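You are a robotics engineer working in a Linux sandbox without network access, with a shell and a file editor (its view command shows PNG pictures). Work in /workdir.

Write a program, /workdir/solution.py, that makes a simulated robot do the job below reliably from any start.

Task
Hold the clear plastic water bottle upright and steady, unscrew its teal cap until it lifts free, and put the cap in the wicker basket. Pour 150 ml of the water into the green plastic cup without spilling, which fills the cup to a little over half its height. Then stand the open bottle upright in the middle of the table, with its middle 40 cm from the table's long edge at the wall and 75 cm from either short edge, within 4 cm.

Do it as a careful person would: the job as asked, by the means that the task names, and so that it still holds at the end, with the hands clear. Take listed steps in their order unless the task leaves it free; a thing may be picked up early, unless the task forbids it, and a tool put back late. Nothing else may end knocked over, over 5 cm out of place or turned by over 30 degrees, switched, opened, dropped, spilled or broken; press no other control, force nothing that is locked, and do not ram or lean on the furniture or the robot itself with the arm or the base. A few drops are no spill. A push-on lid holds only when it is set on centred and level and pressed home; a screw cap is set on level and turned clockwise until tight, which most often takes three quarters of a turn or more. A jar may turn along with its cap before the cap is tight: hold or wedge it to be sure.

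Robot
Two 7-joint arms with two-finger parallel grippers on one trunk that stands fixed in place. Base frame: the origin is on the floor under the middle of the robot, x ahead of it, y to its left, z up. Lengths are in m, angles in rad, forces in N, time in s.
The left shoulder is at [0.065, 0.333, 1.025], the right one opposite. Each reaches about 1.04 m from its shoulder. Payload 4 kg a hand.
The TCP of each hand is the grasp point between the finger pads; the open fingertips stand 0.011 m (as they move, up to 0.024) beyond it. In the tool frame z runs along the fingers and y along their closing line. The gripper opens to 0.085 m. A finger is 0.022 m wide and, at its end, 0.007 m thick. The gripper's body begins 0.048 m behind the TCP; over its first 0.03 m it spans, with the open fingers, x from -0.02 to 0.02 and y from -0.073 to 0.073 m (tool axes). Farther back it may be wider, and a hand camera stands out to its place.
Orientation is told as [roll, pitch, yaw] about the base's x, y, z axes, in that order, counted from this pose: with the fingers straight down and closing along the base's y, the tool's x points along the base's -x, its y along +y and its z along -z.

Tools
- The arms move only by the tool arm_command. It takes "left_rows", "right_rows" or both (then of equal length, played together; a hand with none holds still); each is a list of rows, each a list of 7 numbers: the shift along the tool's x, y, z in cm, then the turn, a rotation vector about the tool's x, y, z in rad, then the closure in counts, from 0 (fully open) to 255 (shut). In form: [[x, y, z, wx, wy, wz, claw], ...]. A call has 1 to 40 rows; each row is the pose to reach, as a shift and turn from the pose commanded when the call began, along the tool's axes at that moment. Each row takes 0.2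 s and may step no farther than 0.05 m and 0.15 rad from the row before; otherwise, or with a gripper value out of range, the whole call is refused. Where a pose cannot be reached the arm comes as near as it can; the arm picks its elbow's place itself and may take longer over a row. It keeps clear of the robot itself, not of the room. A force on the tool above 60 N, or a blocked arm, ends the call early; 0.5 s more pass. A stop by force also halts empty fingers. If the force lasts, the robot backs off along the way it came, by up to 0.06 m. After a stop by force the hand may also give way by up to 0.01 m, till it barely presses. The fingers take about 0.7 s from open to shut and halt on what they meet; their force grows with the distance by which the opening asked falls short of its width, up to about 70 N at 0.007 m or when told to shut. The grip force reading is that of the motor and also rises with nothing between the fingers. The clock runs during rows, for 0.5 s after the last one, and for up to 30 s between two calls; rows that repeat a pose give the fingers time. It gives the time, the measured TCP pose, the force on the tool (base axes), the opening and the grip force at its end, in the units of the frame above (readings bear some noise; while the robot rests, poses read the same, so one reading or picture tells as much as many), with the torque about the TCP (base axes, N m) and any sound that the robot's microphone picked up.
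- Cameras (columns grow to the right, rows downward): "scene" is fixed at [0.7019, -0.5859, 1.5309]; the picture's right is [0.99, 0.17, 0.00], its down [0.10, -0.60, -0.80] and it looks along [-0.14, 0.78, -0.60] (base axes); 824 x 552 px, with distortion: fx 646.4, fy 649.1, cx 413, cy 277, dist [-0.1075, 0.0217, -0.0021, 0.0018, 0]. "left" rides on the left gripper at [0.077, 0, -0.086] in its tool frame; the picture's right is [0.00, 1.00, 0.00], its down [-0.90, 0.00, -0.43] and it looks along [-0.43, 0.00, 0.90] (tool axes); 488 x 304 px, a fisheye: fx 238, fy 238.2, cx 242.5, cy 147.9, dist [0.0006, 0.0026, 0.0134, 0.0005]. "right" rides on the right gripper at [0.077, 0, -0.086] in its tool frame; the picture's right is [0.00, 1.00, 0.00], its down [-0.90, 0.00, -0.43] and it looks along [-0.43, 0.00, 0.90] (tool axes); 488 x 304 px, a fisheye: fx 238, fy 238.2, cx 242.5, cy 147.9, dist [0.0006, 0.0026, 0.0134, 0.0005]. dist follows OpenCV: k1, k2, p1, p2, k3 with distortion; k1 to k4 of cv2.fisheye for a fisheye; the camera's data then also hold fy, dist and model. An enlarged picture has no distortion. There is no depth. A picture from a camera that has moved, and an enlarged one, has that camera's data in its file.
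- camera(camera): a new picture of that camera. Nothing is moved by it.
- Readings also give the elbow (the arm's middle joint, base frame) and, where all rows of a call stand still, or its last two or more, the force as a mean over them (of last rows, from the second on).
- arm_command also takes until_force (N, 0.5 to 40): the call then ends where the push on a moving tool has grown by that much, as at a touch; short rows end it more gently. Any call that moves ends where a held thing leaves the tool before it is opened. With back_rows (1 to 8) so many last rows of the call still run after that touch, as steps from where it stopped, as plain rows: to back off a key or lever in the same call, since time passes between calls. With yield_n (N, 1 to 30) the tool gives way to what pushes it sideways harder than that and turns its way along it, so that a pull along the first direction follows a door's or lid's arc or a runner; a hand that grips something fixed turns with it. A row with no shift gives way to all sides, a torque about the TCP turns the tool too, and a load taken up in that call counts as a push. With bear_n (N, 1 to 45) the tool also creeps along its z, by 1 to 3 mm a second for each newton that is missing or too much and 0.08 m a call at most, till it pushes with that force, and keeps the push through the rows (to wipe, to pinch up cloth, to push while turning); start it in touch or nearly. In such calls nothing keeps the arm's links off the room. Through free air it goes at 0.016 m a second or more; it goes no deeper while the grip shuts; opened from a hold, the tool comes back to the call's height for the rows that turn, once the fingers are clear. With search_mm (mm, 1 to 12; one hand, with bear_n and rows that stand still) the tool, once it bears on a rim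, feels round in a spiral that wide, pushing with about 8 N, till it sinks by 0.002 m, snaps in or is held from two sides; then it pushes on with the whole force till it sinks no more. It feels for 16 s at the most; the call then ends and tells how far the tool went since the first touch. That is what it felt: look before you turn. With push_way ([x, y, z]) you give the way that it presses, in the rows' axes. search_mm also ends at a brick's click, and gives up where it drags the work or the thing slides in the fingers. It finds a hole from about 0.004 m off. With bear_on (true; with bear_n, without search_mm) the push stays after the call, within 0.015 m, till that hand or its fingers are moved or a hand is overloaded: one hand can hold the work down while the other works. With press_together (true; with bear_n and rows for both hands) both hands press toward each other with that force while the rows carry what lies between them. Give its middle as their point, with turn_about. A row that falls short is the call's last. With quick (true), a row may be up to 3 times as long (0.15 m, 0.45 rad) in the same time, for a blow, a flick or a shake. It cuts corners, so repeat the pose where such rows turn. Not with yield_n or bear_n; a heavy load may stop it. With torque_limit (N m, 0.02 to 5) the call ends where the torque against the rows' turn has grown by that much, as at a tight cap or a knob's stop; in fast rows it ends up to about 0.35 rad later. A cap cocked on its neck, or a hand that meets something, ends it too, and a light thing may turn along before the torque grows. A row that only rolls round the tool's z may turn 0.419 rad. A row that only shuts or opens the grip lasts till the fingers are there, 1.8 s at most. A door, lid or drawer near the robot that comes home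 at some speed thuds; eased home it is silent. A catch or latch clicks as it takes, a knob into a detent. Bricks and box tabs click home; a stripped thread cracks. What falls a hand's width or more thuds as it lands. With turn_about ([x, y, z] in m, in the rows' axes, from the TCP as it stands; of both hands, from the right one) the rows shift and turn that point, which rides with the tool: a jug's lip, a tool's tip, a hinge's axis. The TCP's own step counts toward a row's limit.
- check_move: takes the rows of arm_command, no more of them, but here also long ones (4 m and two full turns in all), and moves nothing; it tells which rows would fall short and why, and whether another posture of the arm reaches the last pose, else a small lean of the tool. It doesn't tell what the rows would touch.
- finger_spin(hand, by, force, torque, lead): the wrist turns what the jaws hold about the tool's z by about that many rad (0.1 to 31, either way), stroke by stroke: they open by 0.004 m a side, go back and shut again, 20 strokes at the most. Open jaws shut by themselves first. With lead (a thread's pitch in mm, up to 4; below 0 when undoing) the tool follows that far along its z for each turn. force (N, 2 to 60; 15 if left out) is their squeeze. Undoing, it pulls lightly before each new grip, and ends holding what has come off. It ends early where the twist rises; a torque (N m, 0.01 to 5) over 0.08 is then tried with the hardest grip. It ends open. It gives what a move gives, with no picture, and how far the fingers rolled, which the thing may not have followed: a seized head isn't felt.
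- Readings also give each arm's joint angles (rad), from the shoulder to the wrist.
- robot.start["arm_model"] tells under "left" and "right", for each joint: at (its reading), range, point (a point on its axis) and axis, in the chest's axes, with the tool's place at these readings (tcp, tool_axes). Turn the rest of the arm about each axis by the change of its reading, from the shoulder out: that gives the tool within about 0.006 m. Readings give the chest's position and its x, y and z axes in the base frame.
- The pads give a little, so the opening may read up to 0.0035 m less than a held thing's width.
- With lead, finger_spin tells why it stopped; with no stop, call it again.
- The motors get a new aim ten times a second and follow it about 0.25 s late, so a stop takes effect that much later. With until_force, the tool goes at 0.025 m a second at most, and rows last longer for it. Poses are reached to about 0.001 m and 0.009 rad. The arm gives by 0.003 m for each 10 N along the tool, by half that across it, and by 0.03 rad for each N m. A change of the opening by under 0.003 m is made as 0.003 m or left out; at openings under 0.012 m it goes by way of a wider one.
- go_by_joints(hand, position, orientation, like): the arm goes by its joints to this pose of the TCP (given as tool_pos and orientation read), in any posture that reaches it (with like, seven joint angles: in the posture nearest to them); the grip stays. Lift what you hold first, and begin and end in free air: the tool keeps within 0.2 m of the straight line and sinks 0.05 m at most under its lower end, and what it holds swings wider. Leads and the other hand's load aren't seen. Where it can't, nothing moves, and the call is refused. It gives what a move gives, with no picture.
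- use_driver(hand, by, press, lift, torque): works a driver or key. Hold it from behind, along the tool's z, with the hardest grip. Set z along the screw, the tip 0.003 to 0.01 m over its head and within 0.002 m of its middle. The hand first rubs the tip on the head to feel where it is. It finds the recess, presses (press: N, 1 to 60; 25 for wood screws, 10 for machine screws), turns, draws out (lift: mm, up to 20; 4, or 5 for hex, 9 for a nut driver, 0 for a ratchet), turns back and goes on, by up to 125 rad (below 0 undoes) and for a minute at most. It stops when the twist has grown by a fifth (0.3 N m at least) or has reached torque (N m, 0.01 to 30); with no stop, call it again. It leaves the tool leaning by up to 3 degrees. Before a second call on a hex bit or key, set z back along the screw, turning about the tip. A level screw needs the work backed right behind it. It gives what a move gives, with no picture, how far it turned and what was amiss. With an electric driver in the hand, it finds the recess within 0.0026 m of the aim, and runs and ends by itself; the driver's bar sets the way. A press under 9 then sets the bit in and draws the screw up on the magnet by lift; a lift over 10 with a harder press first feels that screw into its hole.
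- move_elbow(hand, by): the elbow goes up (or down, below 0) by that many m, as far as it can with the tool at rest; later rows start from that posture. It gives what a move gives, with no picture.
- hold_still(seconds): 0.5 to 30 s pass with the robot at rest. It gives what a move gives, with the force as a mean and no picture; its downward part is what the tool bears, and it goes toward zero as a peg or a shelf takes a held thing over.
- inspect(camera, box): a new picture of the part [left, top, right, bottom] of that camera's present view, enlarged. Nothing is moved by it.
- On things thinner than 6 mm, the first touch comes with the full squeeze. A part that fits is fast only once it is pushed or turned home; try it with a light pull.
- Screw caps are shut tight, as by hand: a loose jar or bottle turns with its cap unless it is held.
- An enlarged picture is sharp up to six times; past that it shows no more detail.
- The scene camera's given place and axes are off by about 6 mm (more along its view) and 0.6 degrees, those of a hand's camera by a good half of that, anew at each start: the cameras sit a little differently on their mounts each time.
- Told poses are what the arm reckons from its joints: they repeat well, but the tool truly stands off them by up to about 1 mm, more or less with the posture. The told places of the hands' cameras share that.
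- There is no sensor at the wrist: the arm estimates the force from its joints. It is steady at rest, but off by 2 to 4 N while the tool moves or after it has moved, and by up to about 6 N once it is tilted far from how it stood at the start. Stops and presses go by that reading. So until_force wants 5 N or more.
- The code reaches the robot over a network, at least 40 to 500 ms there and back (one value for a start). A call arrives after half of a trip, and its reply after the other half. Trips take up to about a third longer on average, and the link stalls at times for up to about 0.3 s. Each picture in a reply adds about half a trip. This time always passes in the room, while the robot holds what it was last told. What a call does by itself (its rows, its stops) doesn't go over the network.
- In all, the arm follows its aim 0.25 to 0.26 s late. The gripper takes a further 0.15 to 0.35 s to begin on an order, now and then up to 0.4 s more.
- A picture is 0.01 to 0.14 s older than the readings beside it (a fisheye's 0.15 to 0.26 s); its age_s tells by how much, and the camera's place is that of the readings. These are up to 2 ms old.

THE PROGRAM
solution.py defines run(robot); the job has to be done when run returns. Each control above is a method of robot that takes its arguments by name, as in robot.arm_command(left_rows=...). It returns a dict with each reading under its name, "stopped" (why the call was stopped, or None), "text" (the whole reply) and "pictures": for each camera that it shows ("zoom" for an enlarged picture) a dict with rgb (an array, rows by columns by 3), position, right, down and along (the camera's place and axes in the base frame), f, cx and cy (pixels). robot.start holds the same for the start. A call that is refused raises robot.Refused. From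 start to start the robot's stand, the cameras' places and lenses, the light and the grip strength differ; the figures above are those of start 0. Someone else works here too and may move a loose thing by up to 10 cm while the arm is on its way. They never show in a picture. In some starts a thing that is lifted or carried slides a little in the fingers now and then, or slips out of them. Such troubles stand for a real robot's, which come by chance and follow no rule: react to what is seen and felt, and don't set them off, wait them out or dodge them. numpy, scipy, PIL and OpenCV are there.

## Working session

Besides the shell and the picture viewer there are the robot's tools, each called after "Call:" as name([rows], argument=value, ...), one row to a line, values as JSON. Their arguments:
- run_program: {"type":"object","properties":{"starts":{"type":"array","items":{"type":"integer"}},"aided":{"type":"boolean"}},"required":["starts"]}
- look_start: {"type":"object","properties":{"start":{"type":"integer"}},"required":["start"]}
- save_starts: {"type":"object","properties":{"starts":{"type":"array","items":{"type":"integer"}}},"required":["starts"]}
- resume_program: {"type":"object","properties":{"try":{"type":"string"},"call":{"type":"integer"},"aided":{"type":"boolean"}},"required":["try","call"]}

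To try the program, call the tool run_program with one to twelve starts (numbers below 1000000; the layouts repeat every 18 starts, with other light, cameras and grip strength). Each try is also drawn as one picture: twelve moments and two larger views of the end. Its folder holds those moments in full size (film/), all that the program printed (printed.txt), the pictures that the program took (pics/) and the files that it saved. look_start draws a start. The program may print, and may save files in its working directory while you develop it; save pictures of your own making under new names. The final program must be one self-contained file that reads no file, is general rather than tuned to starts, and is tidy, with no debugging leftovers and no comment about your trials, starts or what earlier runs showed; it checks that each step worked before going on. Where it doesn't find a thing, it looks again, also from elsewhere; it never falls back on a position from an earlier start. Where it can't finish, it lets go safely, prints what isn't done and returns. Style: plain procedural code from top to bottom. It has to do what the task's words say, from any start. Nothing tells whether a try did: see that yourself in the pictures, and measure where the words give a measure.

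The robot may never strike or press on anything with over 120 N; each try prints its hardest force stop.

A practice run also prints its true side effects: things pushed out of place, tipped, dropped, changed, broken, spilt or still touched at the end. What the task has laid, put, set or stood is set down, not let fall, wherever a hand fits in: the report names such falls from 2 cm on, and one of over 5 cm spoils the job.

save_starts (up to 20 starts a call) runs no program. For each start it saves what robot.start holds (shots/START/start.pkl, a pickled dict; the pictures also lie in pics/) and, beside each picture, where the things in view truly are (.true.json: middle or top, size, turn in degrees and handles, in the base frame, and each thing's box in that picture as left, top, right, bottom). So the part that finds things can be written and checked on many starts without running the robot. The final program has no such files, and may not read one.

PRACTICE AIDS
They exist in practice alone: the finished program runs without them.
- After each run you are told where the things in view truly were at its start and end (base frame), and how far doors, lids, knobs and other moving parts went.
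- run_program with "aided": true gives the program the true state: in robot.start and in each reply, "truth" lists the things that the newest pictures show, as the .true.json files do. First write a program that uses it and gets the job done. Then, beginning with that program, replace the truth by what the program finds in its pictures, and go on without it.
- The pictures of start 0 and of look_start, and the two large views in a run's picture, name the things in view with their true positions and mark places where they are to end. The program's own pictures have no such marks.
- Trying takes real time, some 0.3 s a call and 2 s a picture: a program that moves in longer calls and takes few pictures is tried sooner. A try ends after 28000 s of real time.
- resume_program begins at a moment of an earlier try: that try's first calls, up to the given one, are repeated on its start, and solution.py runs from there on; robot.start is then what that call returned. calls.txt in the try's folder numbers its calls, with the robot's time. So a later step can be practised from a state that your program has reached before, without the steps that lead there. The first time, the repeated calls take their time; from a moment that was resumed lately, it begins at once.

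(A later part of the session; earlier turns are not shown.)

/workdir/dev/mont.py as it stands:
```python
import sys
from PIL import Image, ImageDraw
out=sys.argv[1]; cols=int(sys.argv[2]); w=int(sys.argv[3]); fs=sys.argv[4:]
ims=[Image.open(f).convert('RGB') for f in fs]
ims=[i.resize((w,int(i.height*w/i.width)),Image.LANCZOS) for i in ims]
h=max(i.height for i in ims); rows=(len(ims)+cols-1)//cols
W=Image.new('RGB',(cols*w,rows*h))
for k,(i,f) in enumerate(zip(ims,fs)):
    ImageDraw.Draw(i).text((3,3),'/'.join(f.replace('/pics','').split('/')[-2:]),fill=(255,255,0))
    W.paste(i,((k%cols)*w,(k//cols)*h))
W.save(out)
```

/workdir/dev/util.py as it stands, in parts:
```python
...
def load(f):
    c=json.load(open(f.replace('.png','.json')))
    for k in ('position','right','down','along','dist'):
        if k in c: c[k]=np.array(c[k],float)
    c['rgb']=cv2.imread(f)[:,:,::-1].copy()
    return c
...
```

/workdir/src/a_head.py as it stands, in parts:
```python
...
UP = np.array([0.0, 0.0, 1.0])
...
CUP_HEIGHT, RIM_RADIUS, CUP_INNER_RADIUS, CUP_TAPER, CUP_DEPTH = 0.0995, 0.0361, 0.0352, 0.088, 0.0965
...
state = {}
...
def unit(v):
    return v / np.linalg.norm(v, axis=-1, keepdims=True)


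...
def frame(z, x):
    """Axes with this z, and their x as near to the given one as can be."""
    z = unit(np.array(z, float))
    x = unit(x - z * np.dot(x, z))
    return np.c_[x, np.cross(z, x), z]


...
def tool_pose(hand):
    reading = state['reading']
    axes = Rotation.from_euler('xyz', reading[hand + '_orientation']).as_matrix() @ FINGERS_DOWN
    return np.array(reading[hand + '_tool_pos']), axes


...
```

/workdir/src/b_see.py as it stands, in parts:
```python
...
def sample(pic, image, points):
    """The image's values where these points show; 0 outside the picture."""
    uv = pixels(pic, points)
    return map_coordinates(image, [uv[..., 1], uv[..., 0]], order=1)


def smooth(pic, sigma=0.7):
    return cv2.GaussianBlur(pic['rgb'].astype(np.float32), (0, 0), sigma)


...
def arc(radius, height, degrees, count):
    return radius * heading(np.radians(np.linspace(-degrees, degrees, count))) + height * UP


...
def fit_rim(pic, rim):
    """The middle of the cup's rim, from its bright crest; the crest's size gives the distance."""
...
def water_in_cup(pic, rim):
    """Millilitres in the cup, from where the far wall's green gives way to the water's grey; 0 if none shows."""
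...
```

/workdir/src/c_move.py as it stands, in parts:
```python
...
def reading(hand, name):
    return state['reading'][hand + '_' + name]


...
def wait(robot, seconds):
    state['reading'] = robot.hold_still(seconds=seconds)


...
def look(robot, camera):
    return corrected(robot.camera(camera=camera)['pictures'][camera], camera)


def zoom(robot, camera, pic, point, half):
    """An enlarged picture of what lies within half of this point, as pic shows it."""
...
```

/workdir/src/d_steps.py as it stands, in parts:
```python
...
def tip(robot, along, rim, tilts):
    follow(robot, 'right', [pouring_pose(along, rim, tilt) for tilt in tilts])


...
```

```bash
cd /workdir; cut -c1-150 runs/008_start0/printed.txt | head -50; echo; cut -c1-150 runs/009_start0/printed.txt | head -40; cat dev/cupcal2.py | tail -25; Z=($(ls runs/016_start6/pics/*zoom.png)); Y=($(ls runs/016_start4/pics/*zoom.png)); python3 dev/mont.py /tmp/m.png 3 500 ${Z[-3]} ${Z[-2]} ${Z[-1]} ${Y[-3]} ${Y[-2]} ${Y[-1]}
```

```text
74 73.79 96.6 [-4.1, -4.96, -4.97, -4.99, -4.99] [0.53, 3.01, -4.99] [0.61, -0.05, -0.84] [0.929, 1.475, 1.121, 2.22, -0.234, -1.494, 0.133] []
77 76.99 105.0 [-5.4, -5.36, -5.34, -5.35, -5.36] [0.83, 3.33, -5.36] [0.51, -0.11, -0.94] [0.942, 1.494, 1.133, 2.218, -0.253, -1.478, 0.169] []
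79 79.23 113.3 [-5.0, -5.04, -5.04, -5.04, -5.05] [0.88, 2.06, -5.05] [0.42, -0.09, -0.78] [0.941, 1.508, 1.147, 2.217, -0.248, -1.489, 0.187] []
80 79.8 121.3 [-5.2, -4.8, -4.78, -4.79, -4.78] [0.72, 2.14, -4.78] [0.47, -0.08, -0.76] [0.949, 1.51, 1.148, 2.22, -0.251, -1.478, 0.195] []
81 80.89 129.6 [-5.9, -5.94, -5.93, -5.94, -5.95] [0.68, 1.99, -5.95] [0.46, -0.21, -0.73] [0.951, 1.51, 1.159, 2.218, -0.239, -1.47, 0.206] []
82 81.98 137.8 [-4.4, -3.82, -3.83, -3.83, -3.83] [-0.11, 3.12, -3.83] [0.46, 0.03, -0.82] [0.955, 1.518, 1.162, 2.22, -0.25, -1.471, 0.216] []
83 83.12 145.8 [-5.2, -5.2, -5.2, -5.2, -5.2] [-1.02, 3.08, -5.2] [0.52, -0.22, -0.84] [0.953, 1.525, 1.169, 2.22, -0.248, -1.48, 0.225] []
84 84.21 153.9 [-5.4, -5.49, -5.49, -5.49, -5.51] [-0.1, 2.78, -5.51] [0.55, -0.2, -0.84] [0.958, 1.531, 1.173, 2.218, -0.251, -1.466, 0.239] []
85 84.79 161.9 [-5.8, -5.1, -5.1, -5.1, -5.1] [-0.42, 3.33, -5.1] [0.53, -0.18, -0.91] [0.956, 1.534, 1.178, 2.218, -0.248, -1.475, 0.243] []
86 85.99 170.1 [-4.6, -3.89, -3.87, -3.86, -3.85] [0.22, 2.72, -3.85] [0.52, 0.04, -0.76] [0.967, 1.553, 1.199, 2.22, -0.25, -1.466, 0.236] []
87 87.19 178.2 [-5.8, -5.83, -5.74, -5.68, -5.65] [0.16, 2.69, -5.65] [0.56, -0.25, -0.76] [0.976, 1.562, 1.199, 2.217, -0.265, -1.449, 0.253] []
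88 88.11 186.2 [-4.5, -4.35, -4.27, -4.22, -4.18] [0.36, 3.27, -4.18] [0.4, -0.09, -0.89] [0.974, 1.564, 1.211, 2.218, -0.248, -1.457, 0.258] []
89 88.8 194.2 [-3.8, -3.79, -3.72, -3.66, -3.67] [0.29, 2.4, -3.67] [0.4, 0.04, -0.78] [0.97, 1.573, 1.213, 2.218, -0.258, -1.461, 0.265] []
70 199.4 right {'tool_pos': [0.6948, -0.221, 0.9253], 'orientation': [1.569, 0.346, -1.396], 'ft_force': [0.7, 3.0, -3.2], 'mean force': [0.74, 2.99, 
{'name': 'water bottle', 'centre': [0.691, -0.212, 0.929], 'size': [0.068, 0.068, 0.233], 'yaw': -117.0, 'tilt': 70, 'foot_top_z': [0.85, 1.007]} {'na

120 88 [-0.0357  0.1002 -0.0085]
120 70 [-0.0065  0.0466 -0.007 ]
120 62 [ 0.0051  0.0156 -0.0078]
103.3 [0.4, 1.4, -4.6] 90.68754935415699
104.5 [0.13, 1.04, -4.38]
106.0 [0.13, 1.02, -4.07]
107.6 [0.12, 1.03, -3.88]
109.1 [0.12, 1.03, -3.76]
110.6 [0.11, 1.02, -3.68]
112.1 [0.12, 1.02, -3.62]
113.7 [0.12, 1.01, -3.6]
115.2 [0.09, 1.01, -3.57]
116.7 [0.11, 1.03, -3.54]
118.2 [0.12, 1.03, -3.52]
119.7 [0.13, 1.04, -3.53]
121.2 [0.12, 1.03, -3.5]
122.8 [0.11, 1.02, -3.49]
124.3 [0.12, 1.0, -3.48]
127.3 [0.12, 1.0, -3.46]
130.3 [0.1, 1.0, -3.46]
133.3 [0.13, 1.0, -3.49]
136.4 [0.15, 0.96, -3.51]
139.4 [0.16, 0.95, -3.49]
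142.4 [0.16, 0.96, -3.49]
145.4 [0.15, 0.96, -3.49]
148.4 [0.14, 0.96, -3.48]
120 88 [-0.0404  0.0939 -0.0077]
120 70 [-0.0107  0.0407 -0.0064]
120 50 [-0.0004 -0.0002 -0.0006]
170 60 [ 0.0033  0.0159 -0.0032]
100 60 [-0.012  -0.0076 -0.0012]
        P=P+[x[0],x[1],0]; r+=x[2]
    return P,r,np.median(abs(A@x-(best-r+x[2])))
def water(c,P,r):
    f=cv2.GaussianBlur(c['rgb'].astype(float),(0,0),1); g=(f[...,1]-f[...,0])/(f.sum(2)+10)
    m=((abs(g)<.07)&(f[...,2]>.75*f[...,1])).astype(np.uint8)
    ins=np.zeros_like(m); cv2.fillPoly(ins,[project(c,ring(P,r-.003)).astype(np.int32)],1)
    m=cv2.morphologyEx(m*ins,cv2.MORPH_OPEN,np.ones((5,5)))
    m2=((g<.13)).astype(np.uint8)*ins
    m=cv2.morphologyEx(m2,cv2.MORPH_OPEN,np.ones((5,5)))
    cs,_=cv2.findContours(m,cv2.RETR_EXTERNAL,cv2.CHAIN_APPROX_NONE)
    k=min([k for k in cs if cv2.contourArea(k)>500],key=lambda k:k[:,0,1].min())[:,0]
    ok=cv2.erode(ins,np.ones((7,7)))[k[:,1],k[:,0]]>0; k=k[ok].astype(float)
    d=ray(c,k)
    def res(x,rfix=None):
        s=(P[2]-x[0]-c['position'][2])/d[:,2]; q=c['position']+d*s[:,None]
        return np.linalg.norm(q[:,:2]-P[:2],axis=1)-(x[1] if rfix is None else rfix(x[0]))
    s=least_squares(res,[.05,.03],loss='cauchy',f_scale=.0003)
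    s2=least_squares(res,[.05],loss='cauchy',f_scale=.0003,args=(lambda dp:r-.0009-.088*dp,))
    return s.x,np.median(abs(s.fun)),s2.x
if __name__=='__main__':
  import glob
  for f in sorted(glob.glob(D+'*zoom.png'))[5:]+[D.replace('009','008')+f'{n}_zoom.png' for n in (150,157,160)]:
    c=load(f); P,r,e=crest(c,np.array([.669,-.083,.8895]),.0355)
    w=water(c,P,r)
    print(f[-12:],P,round(r,4),round(e,5),w[0],round(w[1],5),w[2])
```

View /tmp/m.png

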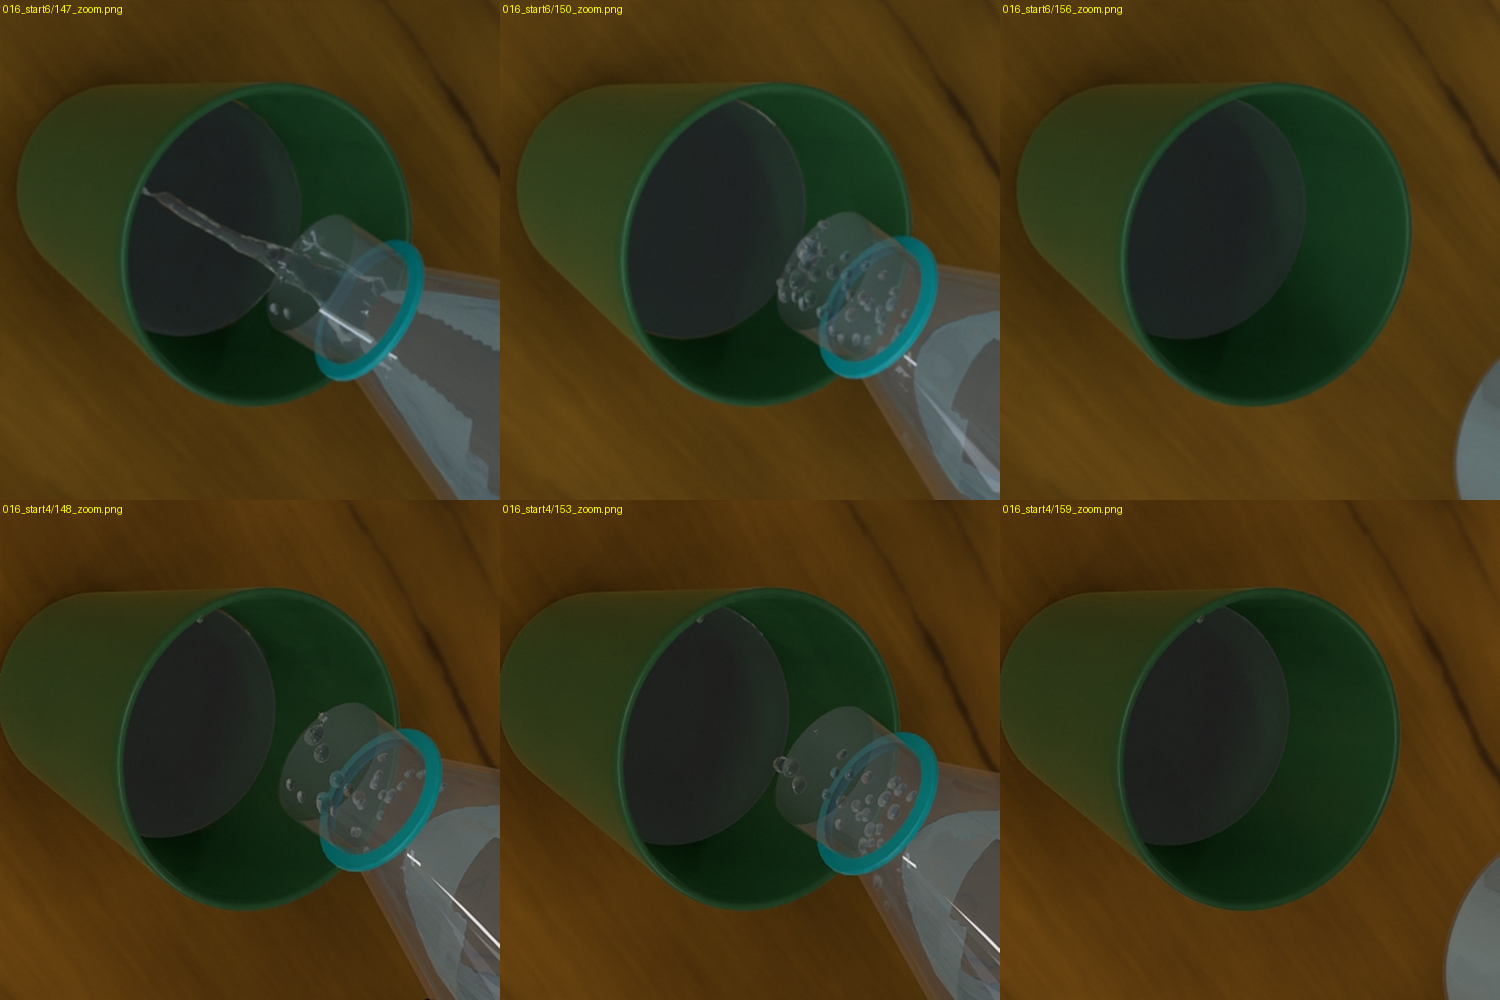

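```bash
cd /workdir/dev; cat > tw.py <<'E'
import pickle, json, time, sys, glob
exec(open('../src/a_head.py').read()+open('../src/b_see.py').read())
np.set_printoptions(precision=1, suppress=True, linewidth=200)
ims=[]
for d in sorted(glob.glob('../runs/016_start*'))+['../runs/015_start0']:
    fs=sorted(glob.glob(d+'/d_*water_in_cup.pkl'))
    out=[]
    for f in fs[-3:]:
        D=pickle.load(open(f,'rb')); pic,rim=D['args']
        r2,fit=fit_rim(pic,rim)
        out.append(f"{water_in_cup(pic,rim):.0f}/{water_in_cup(pic,r2):.0f} {1000*(r2-rim)} {fit:.2f}")
        if f==fs[-1] or f==fs[-2]:
            red, green, blue = cv2.split(smooth(pic, 1.0))
            image = np.clip((green - red) / (red + green + blue + 10), 0, 0.4)
            far_side = arc(1, 0, 80, 160) @ frame(UP, r2 - pic['position']).T
            depths = np.arange(-0.004, 0.06, 0.0002)[:, None, None]
            wall = r2 + (CUP_INNER_RADIUS - CUP_TAPER * depths) * far_side - depths * UP
            ims.append((sample(pic,image,wall)*630).astype(np.uint8))
    print(d[-6:],' | '.join(out))
cv2.imwrite('/tmp/m.png',np.vstack([np.hstack(ims[:7*1+1]),np.hstack(ims[6:14])]))
E
python3 tw.py
```

```text
start1 141/141 [ 0.8 -0.6 -1.3] 0.91 | 153/151 [ 0.9 -0.7 -1.3] 0.93 | 152/151 [ 0.6 -0.5 -0.9] 0.90
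start2 146/148 [ 0.5 -0.5 -2. ] 0.89 | 152/154 [ 0.4 -0.5 -1.8] 0.93 | 152/154 [ 0.1 -0.3 -1.4] 0.88
start3 136/136 [ 0.8 -0.8 -1.7] 0.88 | 150/149 [ 0.8 -0.8 -1.5] 0.90 | 149/150 [ 0.7 -0.7 -1.6] 0.89
start4 128/129 [ 1.  -0.2 -1.7] 0.94 | 147/148 [ 1.  -0.3 -1.7] 0.91 | 146/148 [ 0.9 -0.2 -1.7] 0.93
start5 135/136 [ 0.2  0.3 -0. ] 0.93 | 149/149 [ 0.2  0.2 -0.1] 0.96 | 148/148 [ 0.2  0.2 -0.1] 0.86
start6 141/135 [ 1.6  0.3 -0.6] 0.87 | 148/145 [ 1.6  0.3 -0.8] 0.90 | 142/143 [ 1.5  0.4 -0.8] 0.82
start0 142/143 [ 0.7 -0.5 -1.5] 0.90 | 152/152 [ 0.7 -0.4 -1.4] 0.93 | 151/152 [ 0.5 -0.3 -1.1] 0.97
```

View /tmp/m.png

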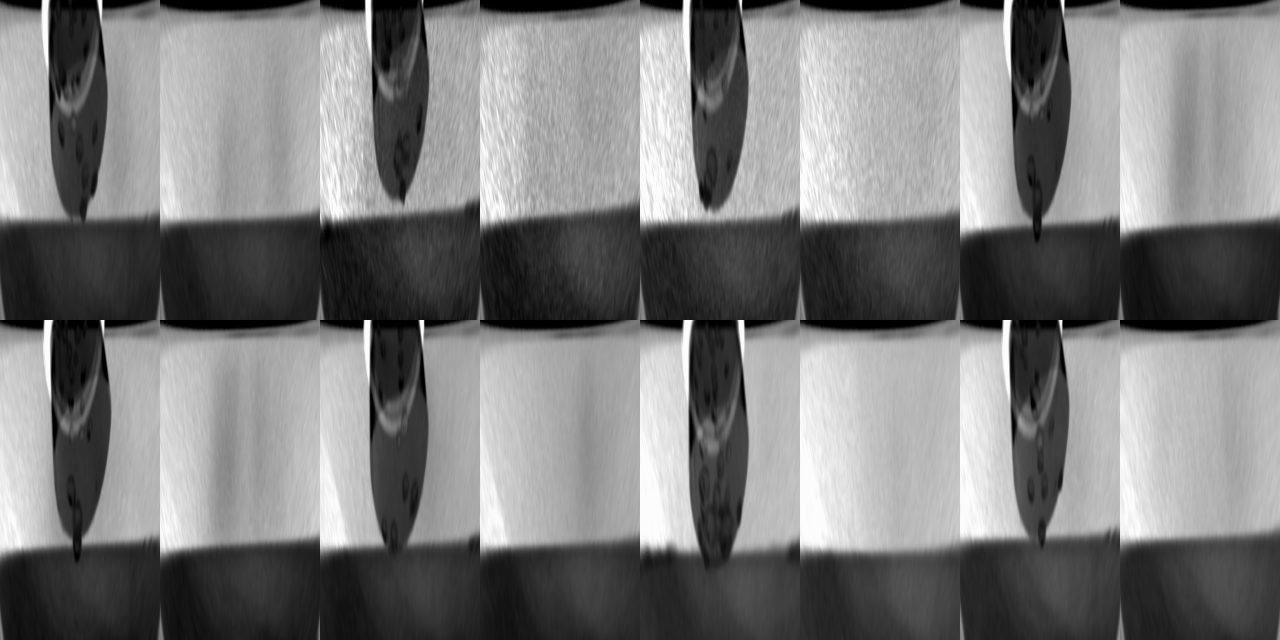

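```bash
cd /workdir; sed -n 70,73p runs/015_start0/calls.txt; cat > dev/x1.py <<'E'


import pickle
def run(robot):
    D = pickle.load(open('/workdir/runs/015_start0/d_071_fit_rim.pkl', 'rb'))
    state.update(D['state']); state['reading'] = robot.hold_still(seconds=0.5)
    rim = D['out'][0]; along = tool_pose('right')[1][:, 2] * [1, 1, 0]; along = unit(along)
    pic = look(robot, 'left')
    def gauge():
        close = zoom(robot, 'left', pic, rim - 0.005 * UP, 0.055)
        return water_in_cup(close, fit_rim(close, rim)[0])
    def weigh(n=110):
        F = []
        for i in range(n):
            tip(robot, along, rim, [76 + (1 if i % 2 else -1), 76, 76, 76, 76])
            F.append(state['reading']['right_mean force'][2] if 'right_mean force' in state['reading'] else reading('right', 'ft_force')[2])
        print('weigh', np.mean(F), np.std(F) / np.sqrt(n), np.mean(F[:n // 2]), np.mean(F[n // 2:]))
    tip(robot, along, rim, np.linspace(70, 76, 5))
    weigh()
    tip(robot, along, rim, np.linspace(76, 84, 5)); wait(robot, 2)
    print('start', state['reading']['time_s'], gauge())
    tip(robot, along, rim, [91.2])
    print(state['reading']['time_s'], reading('right', 'ft_force')[2])
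    for i in range(22):
        wait(robot, 0.5 if i < 12 else 2)
        print(state['reading']['time_s'], reading('right', 'mean force')[2], end=' | ')
    print('gauge', gauge())
    tip(robot, along, rim, np.linspace(88, 76, 6)); wait(robot, 3)
    print('gauge', gauge())
    weigh()
E
cat src/a_head.py src/b_see.py src/c_move.py src/d_steps.py dev/x1.py > solution.py
```

```text
70 135.2 s arm_command
71 135.4 s inspect
72 137.3 s arm_command
73 137.5 s inspect
```

Call:
resume_program(try="015_start0", call=71)

```text
start 0: the program ran to its end; ended at 568 s after 253 calls; force stops 0; side effects: water bottle is still touched; picture: runs/017_start0/film.png
truly, at the start (base frame, m): water bottle middle [0.67, 0.12, 0.906], turned -90.0 degrees; plastic cup middle [0.67, -0.08, 0.84], turned -90.0 degrees; wooden table top [0.85, 0.15, 0.79], turned -90.0 degrees; bottle cap middle [0.67, 0.12, 1.018], turned -90.0 degrees
truly, at the end (base frame, m): water bottle middle [0.691, -0.197, 0.899], turned -121.0 degrees; plastic cup middle [0.67, -0.08, 0.84], turned -90.0 degrees; wooden table top [0.85, 0.15, 0.79], turned -90.0 degrees; wet wipe middle [0.701, -0.395, 0.826], its own corners [[0.641, -0.368, 0.816], [0.762, -0.383, 0.816], [0.766, -0.347, 0.827], [0.654, -0.357, 0.831]], 47% lying open; wet wipes pack middle [0.697, -0.408, 0.812], turned -7.0 degrees; wipes lid middle [0.689, -0.471, 0.845], turned to 163.2 degrees (shut 0.0, open 172.0); lotion bottle middle [1.106, -0.059, 0.884], turned -102.0 degrees; bottle cap middle [1.106, -0.059, 0.975], turned -102.0 degrees
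truly, parts that move: wipes lid turns from 0 (shut) to 172 (open) degrees: 163.2 at the start, 163.2 to 163.2 on the way, 163.2 at the end
weigh -5.052454545454545 0.06276128015745261 -5.003090909090909 -5.1018181818181825
start 330.9 0.0
332.2 -5.1
333.4 -4.13 | 334.6 -3.74 | 335.8 -3.56 | 337.0 -3.41 | 338.2 -3.32 | 339.4 -3.25 | 340.6 -3.2 | 341.8 -3.16 | 343.0 -3.12 | 344.2 -3.1 | 345.4 -3.09 | 346.6 -3.1 | 349.3 -3.1 | 352.0 -3.1 | 354.7 -3.07 | 357.4 -3.05 | 360.1 -3.05 | 362.8 -3.04 | 365.5 -3.0 | 368.2 -3.0 | 370.9 -2.98 | 373.6 -2.97 | gauge 153.22573606726897
gauge 151.96244397632478
weigh -3.725454545454545 0.06370783471722788 -3.778181818181818 -3.6727272727272733
```

```bash
cd /workdir; cat src/build.sh; wc -l src/*.py; cat src/a_head.py src/b_see.py
```

```text
cd /workdir/src
if [ "$1" = clean ]; then cat a_head.py b_see.py c_move.py d_steps.py > ../solution.py; else cat a_head.py b_see.py c_move.py d_steps.py z_debug.py > ../solution.py; fi
python3 -m py_compile ../solution.py && echo built
   89 src/a_head.py
  226 src/b_see.py
  163 src/c_move.py
  357 src/d_steps.py
   54 src/z_debug.py
  889 total
"""Open the water bottle, put its cap in the basket, pour 150 ml into the cup, stand the bottle mid-table.

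The right hand holds the bottle from the side. The left hand surveys the table, unscrews the cap
and then watches the water line in the cup. Lengths are in m and places in the base frame; the
place of a standing thing is the middle of its foot.
"""
import warnings

import cv2
import numpy as np
from scipy.ndimage import map_coordinates
from scipy.optimize import least_squares
from scipy.spatial.transform import Rotation

UP = np.array([0.0, 0.0, 1.0])
FINGERS_DOWN = np.diag([-1.0, 1.0, -1.0])
CAMERA_AT, CAMERA_PITCH = np.array([0.077, 0.0, -0.086]), 0.4457
SHOULDERS = {'left': np.array([0.065, 0.333, 1.025]), 'right': np.array([0.065, -0.333, 1.025])}
WRIST_TO_TCP = 0.31

TABLE_LENGTH, TABLE_DEPTH = 1.5, 0.8
BOTTLE_RADIUS, BANDS = 0.0335, ((0.072, 0.081), (0.117, 0.128))
RING_HEIGHT, RING_RADII, MOUTH_HEIGHT, MOUTH_RADIUS = 0.2165, (0.0125, 0.016), 0.233, 0.0125
CAP_TOP, CAP_RADIUS = 0.236, 0.016
CUP_HEIGHT, RIM_RADIUS, CUP_INNER_RADIUS, CUP_TAPER, CUP_DEPTH = 0.0995, 0.0361, 0.0352, 0.088, 0.0965
BASKET_HALF, BASKET_HEIGHT = np.array([0.17, 0.11]), 0.11

# Lowest and highest hue (degrees), saturation and value.
COLOURS = {'teal': ((168, 0.45, 30), (202, 2, 999)), 'green': ((75, 0.33, 4), (155, 2, 999)),
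           'wood': ((22, 0.64, 35), (52, 2, 999)), 'wicker': ((18, 0.3, 12), (55, 0.64, 999)),
           'finger': ((-99, -1, -99), (999, 0.3, 55))}

GRIP_HEIGHT = 0.10
WANTED_ML = 150

state = {}


class Stuck(Exception):
    """A step cannot be finished."""


class Slipped(Stuck):
    """What a hand held has left its fingers."""


# ---------------------------------------------------------------- geometry

def unit(v):
    return v / np.linalg.norm(v, axis=-1, keepdims=True)


def heading(angle):
    """Level unit vectors at these angles from the base's x."""
    return np.stack([np.cos(angle), np.sin(angle), np.zeros_like(angle)], -1)


def turned(axis, angle):
    return Rotation.from_rotvec(axis * angle).as_matrix()


def frame(z, x):
    """Axes with this z, and their x as near to the given one as can be."""
    z = unit(np.array(z, float))
    x = unit(x - z * np.dot(x, z))
    return np.c_[x, np.cross(z, x), z]


def grid(*ranges):
    return np.stack(np.meshgrid(*ranges, indexing='ij'), -1).reshape(-1, len(ranges))


def apart(a, b):
    """Level distance."""
    return np.linalg.norm((a - b)[..., :2], axis=-1)


def tool_pose(hand):
    reading = state['reading']
    axes = Rotation.from_euler('xyz', reading[hand + '_orientation']).as_matrix() @ FINGERS_DOWN
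    return np.array(reading[hand + '_tool_pos']), axes


def viewing_pose(eye, target, top):
    """Tool pose that puts its camera at eye, looking at target, with the picture's top towards top."""
    axes = frame(target - eye, top) @ turned(np.array([0.0, 1.0, 0.0]), CAMERA_PITCH)
    return eye - axes @ CAMERA_AT, axes


# ---------------------------------------------------------------- finding things in pictures

def pixels(pic, points):
    v = (points - pic['position']) @ np.array([pic['right'], pic['down'], pic['along']]).T
    depth = np.maximum(v[..., 2], 1e-3)
    x, y = v[..., 0] / depth, v[..., 1] / depth
    if pic.get('model') == 'fisheye':
        r = np.hypot(x, y) + 1e-9
        angle = np.arctan(r)
        scale = angle * np.polyval([*pic['dist'][::-1], 1], angle ** 2) / r
        x, y = x * scale, y * scale
    elif pic.get('dist') is not None:
        k1, k2, p1, p2, k3 = pic['dist']
        r2 = np.minimum(x * x + y * y, 2.0)
        scale = np.polyval([k3, k2, k1, 1], r2)
        x, y = (x * scale + 2 * p1 * x * y + p2 * (r2 + 2 * x * x),
                y * scale + 2 * p2 * x * y + p1 * (r2 + 2 * y * y))
    return np.stack([pic['f'] * x + pic['cx'], pic.get('fy', pic['f']) * y + pic['cy']], -1)


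def sample(pic, image, points):
    """The image's values where these points show; 0 outside the picture."""
    uv = pixels(pic, points)
    return map_coordinates(image, [uv[..., 1], uv[..., 0]], order=1)


def smooth(pic, sigma=0.7):
    return cv2.GaussianBlur(pic['rgb'].astype(np.float32), (0, 0), sigma)


def colour(pic, name):
    """How much each pixel has the named colour, from 0 to 1."""
    hsv = cv2.cvtColor(smooth(pic), cv2.COLOR_RGB2HSV)
    low, high = np.array(COLOURS[name], np.float32)
    return np.clip((np.minimum(hsv - low, high - hsv) / np.float32([12, 0.12, 8])).min(2) + 0.5, 0, 1)


def tealness(pic):
    red, green, blue = cv2.split(smooth(pic))
    return ((green + blue) / 2 - red) / 250


def fit_edges(pic, image, points, normals, axes, steps, first_reach=5):
    """The shift along axes that lays the points on edges where the image falls off along their normals."""
    shift = np.zeros(3)
    for step, reach in zip(steps, (first_reach, 5, 5)):
        shifts = shift + step * grid(*[np.arange(-reach, reach + 1)] * len(axes)) @ axes
        at, across = points + shifts[:, None], normals * max(step, 0.0006)
        score = np.clip(sample(pic, image, at - across) - sample(pic, image, at + across), -0.5, 0.5).mean(1)
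        shift = shifts[score.argmax()]
    return shift, score.max()


def sight_axes(pic, point):
    """Two axes across the line of sight and a longer one along it, where a picture tells least."""
    return frame(point - pic['position'], np.array(pic['right'])).T * [[1], [1], [2.5]]


def mount_error(pic, hand):
    """How far a hand's camera sits off its told place (tool axes), from the edges of the open finger pads."""
    edges = [([-8, 42.5, 10.5], [8, 42.5, 10.5], [0, 0.7, -0.7]), ([-10.6, 42.7, -24], [-10.6, 42.7, 7], [0.7, 0.7, 0]),
             ([11, 43.8, -24], [11, 43.8, 9], [0, -1, 0]), ([11, 49.3, -24], [11, 49.3, -3], [0, 1, 0]),
             ([11, 45, -26.4], [11, 49, -26.4], [0, 0, -1]), ([-11, 42.5, -25.9], [-11, 44, -25.9], [0, 0, 1])]
    points = np.concatenate([np.linspace(a, b, 8) for a, b, _ in edges]) / 1000
    normals = np.repeat([n for _, _, n in edges], 8, 0)
    points, normals = (np.r_[v, v * [1, -1, 1]] for v in (points, normals))
    tcp, axes = tool_pose(hand)
    shift, score = fit_edges(pic, np.log(smooth(pic).max(2) + 10), tcp + points @ axes.T, normals @ axes.T,
                             axes.T * [[1], [1], [1.4]], (0.0018, 0.0006, 0.0002))
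    return -axes.T @ shift if score > 0.3 else None


def find_table(pic):
    """The middle of the table top, from its outline in a hand's picture and its known length."""
    mask = cv2.morphologyEx((colour(pic, 'wood') > 0.5).astype(np.uint8), cv2.MORPH_OPEN, np.ones((3, 3)))
    outlines = [c for c in cv2.findContours(mask, cv2.RETR_EXTERNAL, cv2.CHAIN_APPROX_NONE)[0]
                if cv2.contourArea(c) > 300]
    if not outlines:
        return None
    lens = np.array([[pic['f'], 0, pic['cx']], [0, pic['fy'], pic['cy']], [0, 0, 1]])
    xy = cv2.fisheye.undistortPoints(np.concatenate(outlines).astype(float), lens, np.array(pic['dist'], float))[:, 0]
    rays = np.c_[xy, np.ones(len(xy))] @ np.array([pic['right'], pic['down'], pic['along']])
    middle, sides, _ = cv2.minAreaRect((rays[:, :2] / -rays[:, 2:]).astype(np.float32))
    height = TABLE_LENGTH / max(sides)
    if abs(min(sides) * height - TABLE_DEPTH) > 0.04:
        return None
    return pic['position'] + height * np.array([*middle, -1])


def places(near, step):
    """Places on the table to try: round near, or all over it."""
    middle, half = (state['table'], (TABLE_DEPTH / 2, TABLE_LENGTH / 2)) if near is None else (near, (0.13, 0.13))
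    return middle + grid(*[np.arange(-h, h, step) for h in half], [0.0])


def find_round_thing(pic, name, parts, near, least):
    """Where an upright round thing stands. Each part is a weight and marks as (to the camera, aside, up)."""
    feet = places(near, 0.005)
    front = unit((pic['position'] - feet) * [1, 1, 0])
    axes = np.stack([front, np.cross(UP, front), np.broadcast_to(UP, front.shape)], 1)
    image = colour(pic, name)
    score = sum(weight * sample(pic, image, feet[:, None] + marks @ axes).mean(1) for weight, marks in parts)
    best = (score > score.max() - 0.03) & (apart(feet, feet[score.argmax()]) < 0.03)
    return feet[best].mean(0) if score.max() > least else None


def arc(radius, height, degrees, count):
    return radius * heading(np.radians(np.linspace(-degrees, degrees, count))) + height * UP


def find_cap(pic, near=None, height=CAP_TOP - 0.008):
    """The place under the cap, which is at this height over the table."""
    parts = [(1.0, arc(0.008, height, 144, 5)),
             (-1.0, np.r_[grid([0], [-0.026, 0.026], [height]), -arc(0.026, -height - 0.014, 70, 4),
                          arc(0.026, height - 0.018, 70, 4)])]
    return find_round_thing(pic, 'teal', parts, near, 0.85)


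def find_bottle(pic, near=None):
    """The bottle by the two teal bands of its label; from afar or above, by its cap."""
    low, high = np.mean(BANDS, 1)
    parts = [(0.5, arc(BOTTLE_RADIUS, low, 40, 5)), (0.5, arc(BOTTLE_RADIUS, high, 40, 5)),
             (-1.0, arc(BOTTLE_RADIUS, (low + high) / 2, 50, 5)), (-0.7, arc(BOTTLE_RADIUS, low - 0.02, 50, 3)),
             (-0.7, grid([0], [-0.043, 0.043], [low, high]))]
    foot = find_round_thing(pic, 'teal', parts, near, 0.6)
    if foot is None and state['capped'] and pic['position'][2] > state['table'][2] + 2 * CAP_TOP:
        return find_cap(pic, near)
    return foot


def find_cup(pic, near=None):
    parts = [(0.5, arc(0.03, CUP_HEIGHT, 150, 6)), (0.5, np.r_[arc(0.025, 0.01, 70, 3), arc(0.028, 0.05, 80, 3)]),
             (-1.0, np.r_[-arc(0.045, -CUP_HEIGHT, 90, 5), arc(0.041, 0, 70, 3), arc(0.043, 0.05, 90, 2)])]
    return find_round_thing(pic, 'green', parts, near, 0.6)


def find_basket(pic, near=None):
    """The basket's place and the angle of its long side. Parts out of view, or behind fingers or cap, don't count."""
    wicker = cv2.morphologyEx(colour(pic, 'wicker'), cv2.MORPH_CLOSE, np.ones((3, 3)))
    shown = 1 - cv2.dilate(np.maximum(colour(pic, 'finger'), colour(pic, 'teal')), None)
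    image = cv2.blur((2 * wicker - 1) * shown, (3, 3))
    cells = state['table'] + 0.01 * grid(np.arange(-60, 61), np.arange(-90, 91), [0]).reshape(121, 181, 3)
    rim, floor = (sample(pic, image, cells + height * UP) for height in (BASKET_HEIGHT, 0.01))
    offsets = 0.01 * grid(np.arange(-22, 23), np.arange(-22, 23), [0]).reshape(45, 45, 3)
    possible = (abs(cells - state['table'])[..., :2] < [TABLE_DEPTH / 2 - 0.05, TABLE_LENGTH / 2 - 0.05]).all(-1)
    if near is not None:
        possible &= apart(cells, near) < 0.15
    best = (0.3, None)
    for angle in np.radians(np.arange(-90, 90, 5)):
        beyond = (abs(offsets @ turned(UP, angle))[..., :2] - BASKET_HALF).max(-1)
        top, foot, around = (np.float32(m / m.sum()) for m in (beyond < 0, beyond < -0.035, abs(beyond - 0.025) < 0.015))
        parts = ((rim, top), (np.minimum(floor, 0), foot), (-np.maximum(rim, 0) / 4, around))
        score = possible * sum(cv2.filter2D(layer, -1, shape) for layer, shape in parts)
        if score.max() > best[0]:
            best = score.max(), np.r_[cells[np.unravel_index(score.argmax(), score.shape)], angle]
    return best[1]


def fit_label(pic, foot):
    """The upright bottle's foot, exactly, from a close view of the label's bands."""
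    facing = frame(UP, pic['position'] - foot)
    points, normals = [], []
    for low, high in BANDS:
        ends = arc(BOTTLE_RADIUS, 0, np.degrees(np.arccos(BOTTLE_RADIUS / apart(pic['position'], foot))), 2)
        points += [arc(BOTTLE_RADIUS, low, 65, 9), arc(BOTTLE_RADIUS, high, 65, 9)]
        normals += [np.tile(-UP, (9, 1)), np.tile(UP, (9, 1))]
        points += [ends + height * UP for height in np.linspace(low + 0.002, high - 0.002, 4)]
        normals += [unit(ends)] * 4
    points.append(-arc(BOTTLE_RADIUS, -BANDS[1][1], 65, 9))
    normals.append(np.tile(UP, (9, 1)))
    shift, score = fit_edges(pic, tealness(pic), foot + np.concatenate(points) @ facing.T,
                             np.concatenate(normals) @ facing.T, sight_axes(pic, foot + 0.1 * UP),
                             (0.003, 0.001, 0.0003))
    return foot + shift, score


def fit_cap(pic, top):
    """The middle of the cap's bright top face, seen from above."""
    rim = arc(CAP_RADIUS, 0, 175, 36)
    shift, score = fit_edges(pic, tealness(pic), top + rim, unit(rim), sight_axes(pic, top), (0.003, 0.001, 0.0003))
    return top + shift, score


def fit_rim(pic, rim):
    """The middle of the cup's rim, from its bright crest; the crest's size gives the distance."""
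    image, out = smooth(pic)[..., 1], heading(np.linspace(0, 2 * np.pi, 120, endpoint=False))
    design = np.c_[out[:, :2], np.ones(len(out))]
    for reach in (0.009, 0.005, 0.003, 0.003):
        offsets = np.arange(-reach, reach, 0.0001)
        values = sample(pic, image, rim + out[:, None] * (RIM_RADIUS + offsets)[:, None])
        crest = np.minimum(values[:, 10:-10] - values[:, :-20], values[:, 10:-10] - values[:, 20:])
        found = offsets[10:-10][crest.argmax(1)]
        fit = least_squares(lambda x: design @ x - found, np.zeros(3), loss='cauchy', f_scale=0.0004)
        dx, dy, wider = fit.x
        rim = pic['position'] + (rim + [dx, dy, 0] - pic['position']) * RIM_RADIUS / (RIM_RADIUS + wider)
    return rim, np.mean(abs(fit.fun) < 0.0005)


def fit_ring(pic):
    """The place of the bottle's neck ring in the right hand's axes; it lies in the plane between the pads."""
    tcp, axes = tool_pose('right')
    out = np.tile(np.roll(arc(1, 0, 172, 24), 1, axis=1), (2, 1))
    points = state['ring'] + out * np.repeat(RING_RADII, 24)[:, None]
    shift, score = fit_edges(pic, tealness(pic), tcp + points @ axes.T, out * np.repeat([-1, 1], 24)[:, None] @ axes.T,
                             axes.T[[0, 2]], (0.002, 0.0007, 0.0003), first_reach=22)
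    return state['ring'] + axes.T @ shift, score


def water_in_cup(pic, rim):
    """Millilitres in the cup, from where the far wall's green gives way to the water's grey; 0 if none shows."""
    red, green, blue = cv2.split(smooth(pic, 1.0))
    image = np.clip((green - red) / (red + green + blue + 10), 0, 0.22)
    far_side = arc(1, 0, 65, 27) @ frame(UP, rim - pic['position']).T
    depths = np.arange(0.015, CUP_DEPTH, 0.0002)[:, None, None]
    wall = rim + (CUP_INNER_RADIUS - CUP_TAPER * depths) * far_side - depths * UP
    sight = pic['position'] - wall
    shown = apart(wall + sight * depths / sight[..., 2:], rim) < CUP_INNER_RADIUS - 0.0015
    profile = np.array([np.median(row[ok]) for row, ok in zip(sample(pic, image, wall), shown) if ok.sum() > 8])
    step = np.convolve(profile, np.repeat([-1, 1], 8) / 8, 'valid')
    if step.max() < 0.05:
        return 0.0
    depth = depths[step.argmax() + 8].item() - 0.0001
    top, bottom = CUP_INNER_RADIUS - CUP_TAPER * depth, CUP_INNER_RADIUS - CUP_TAPER * CUP_DEPTH
    return 1e6 * np.pi / 3 * (CUP_DEPTH - depth) * (top * top + top * bottom + bottom * bottom)
```

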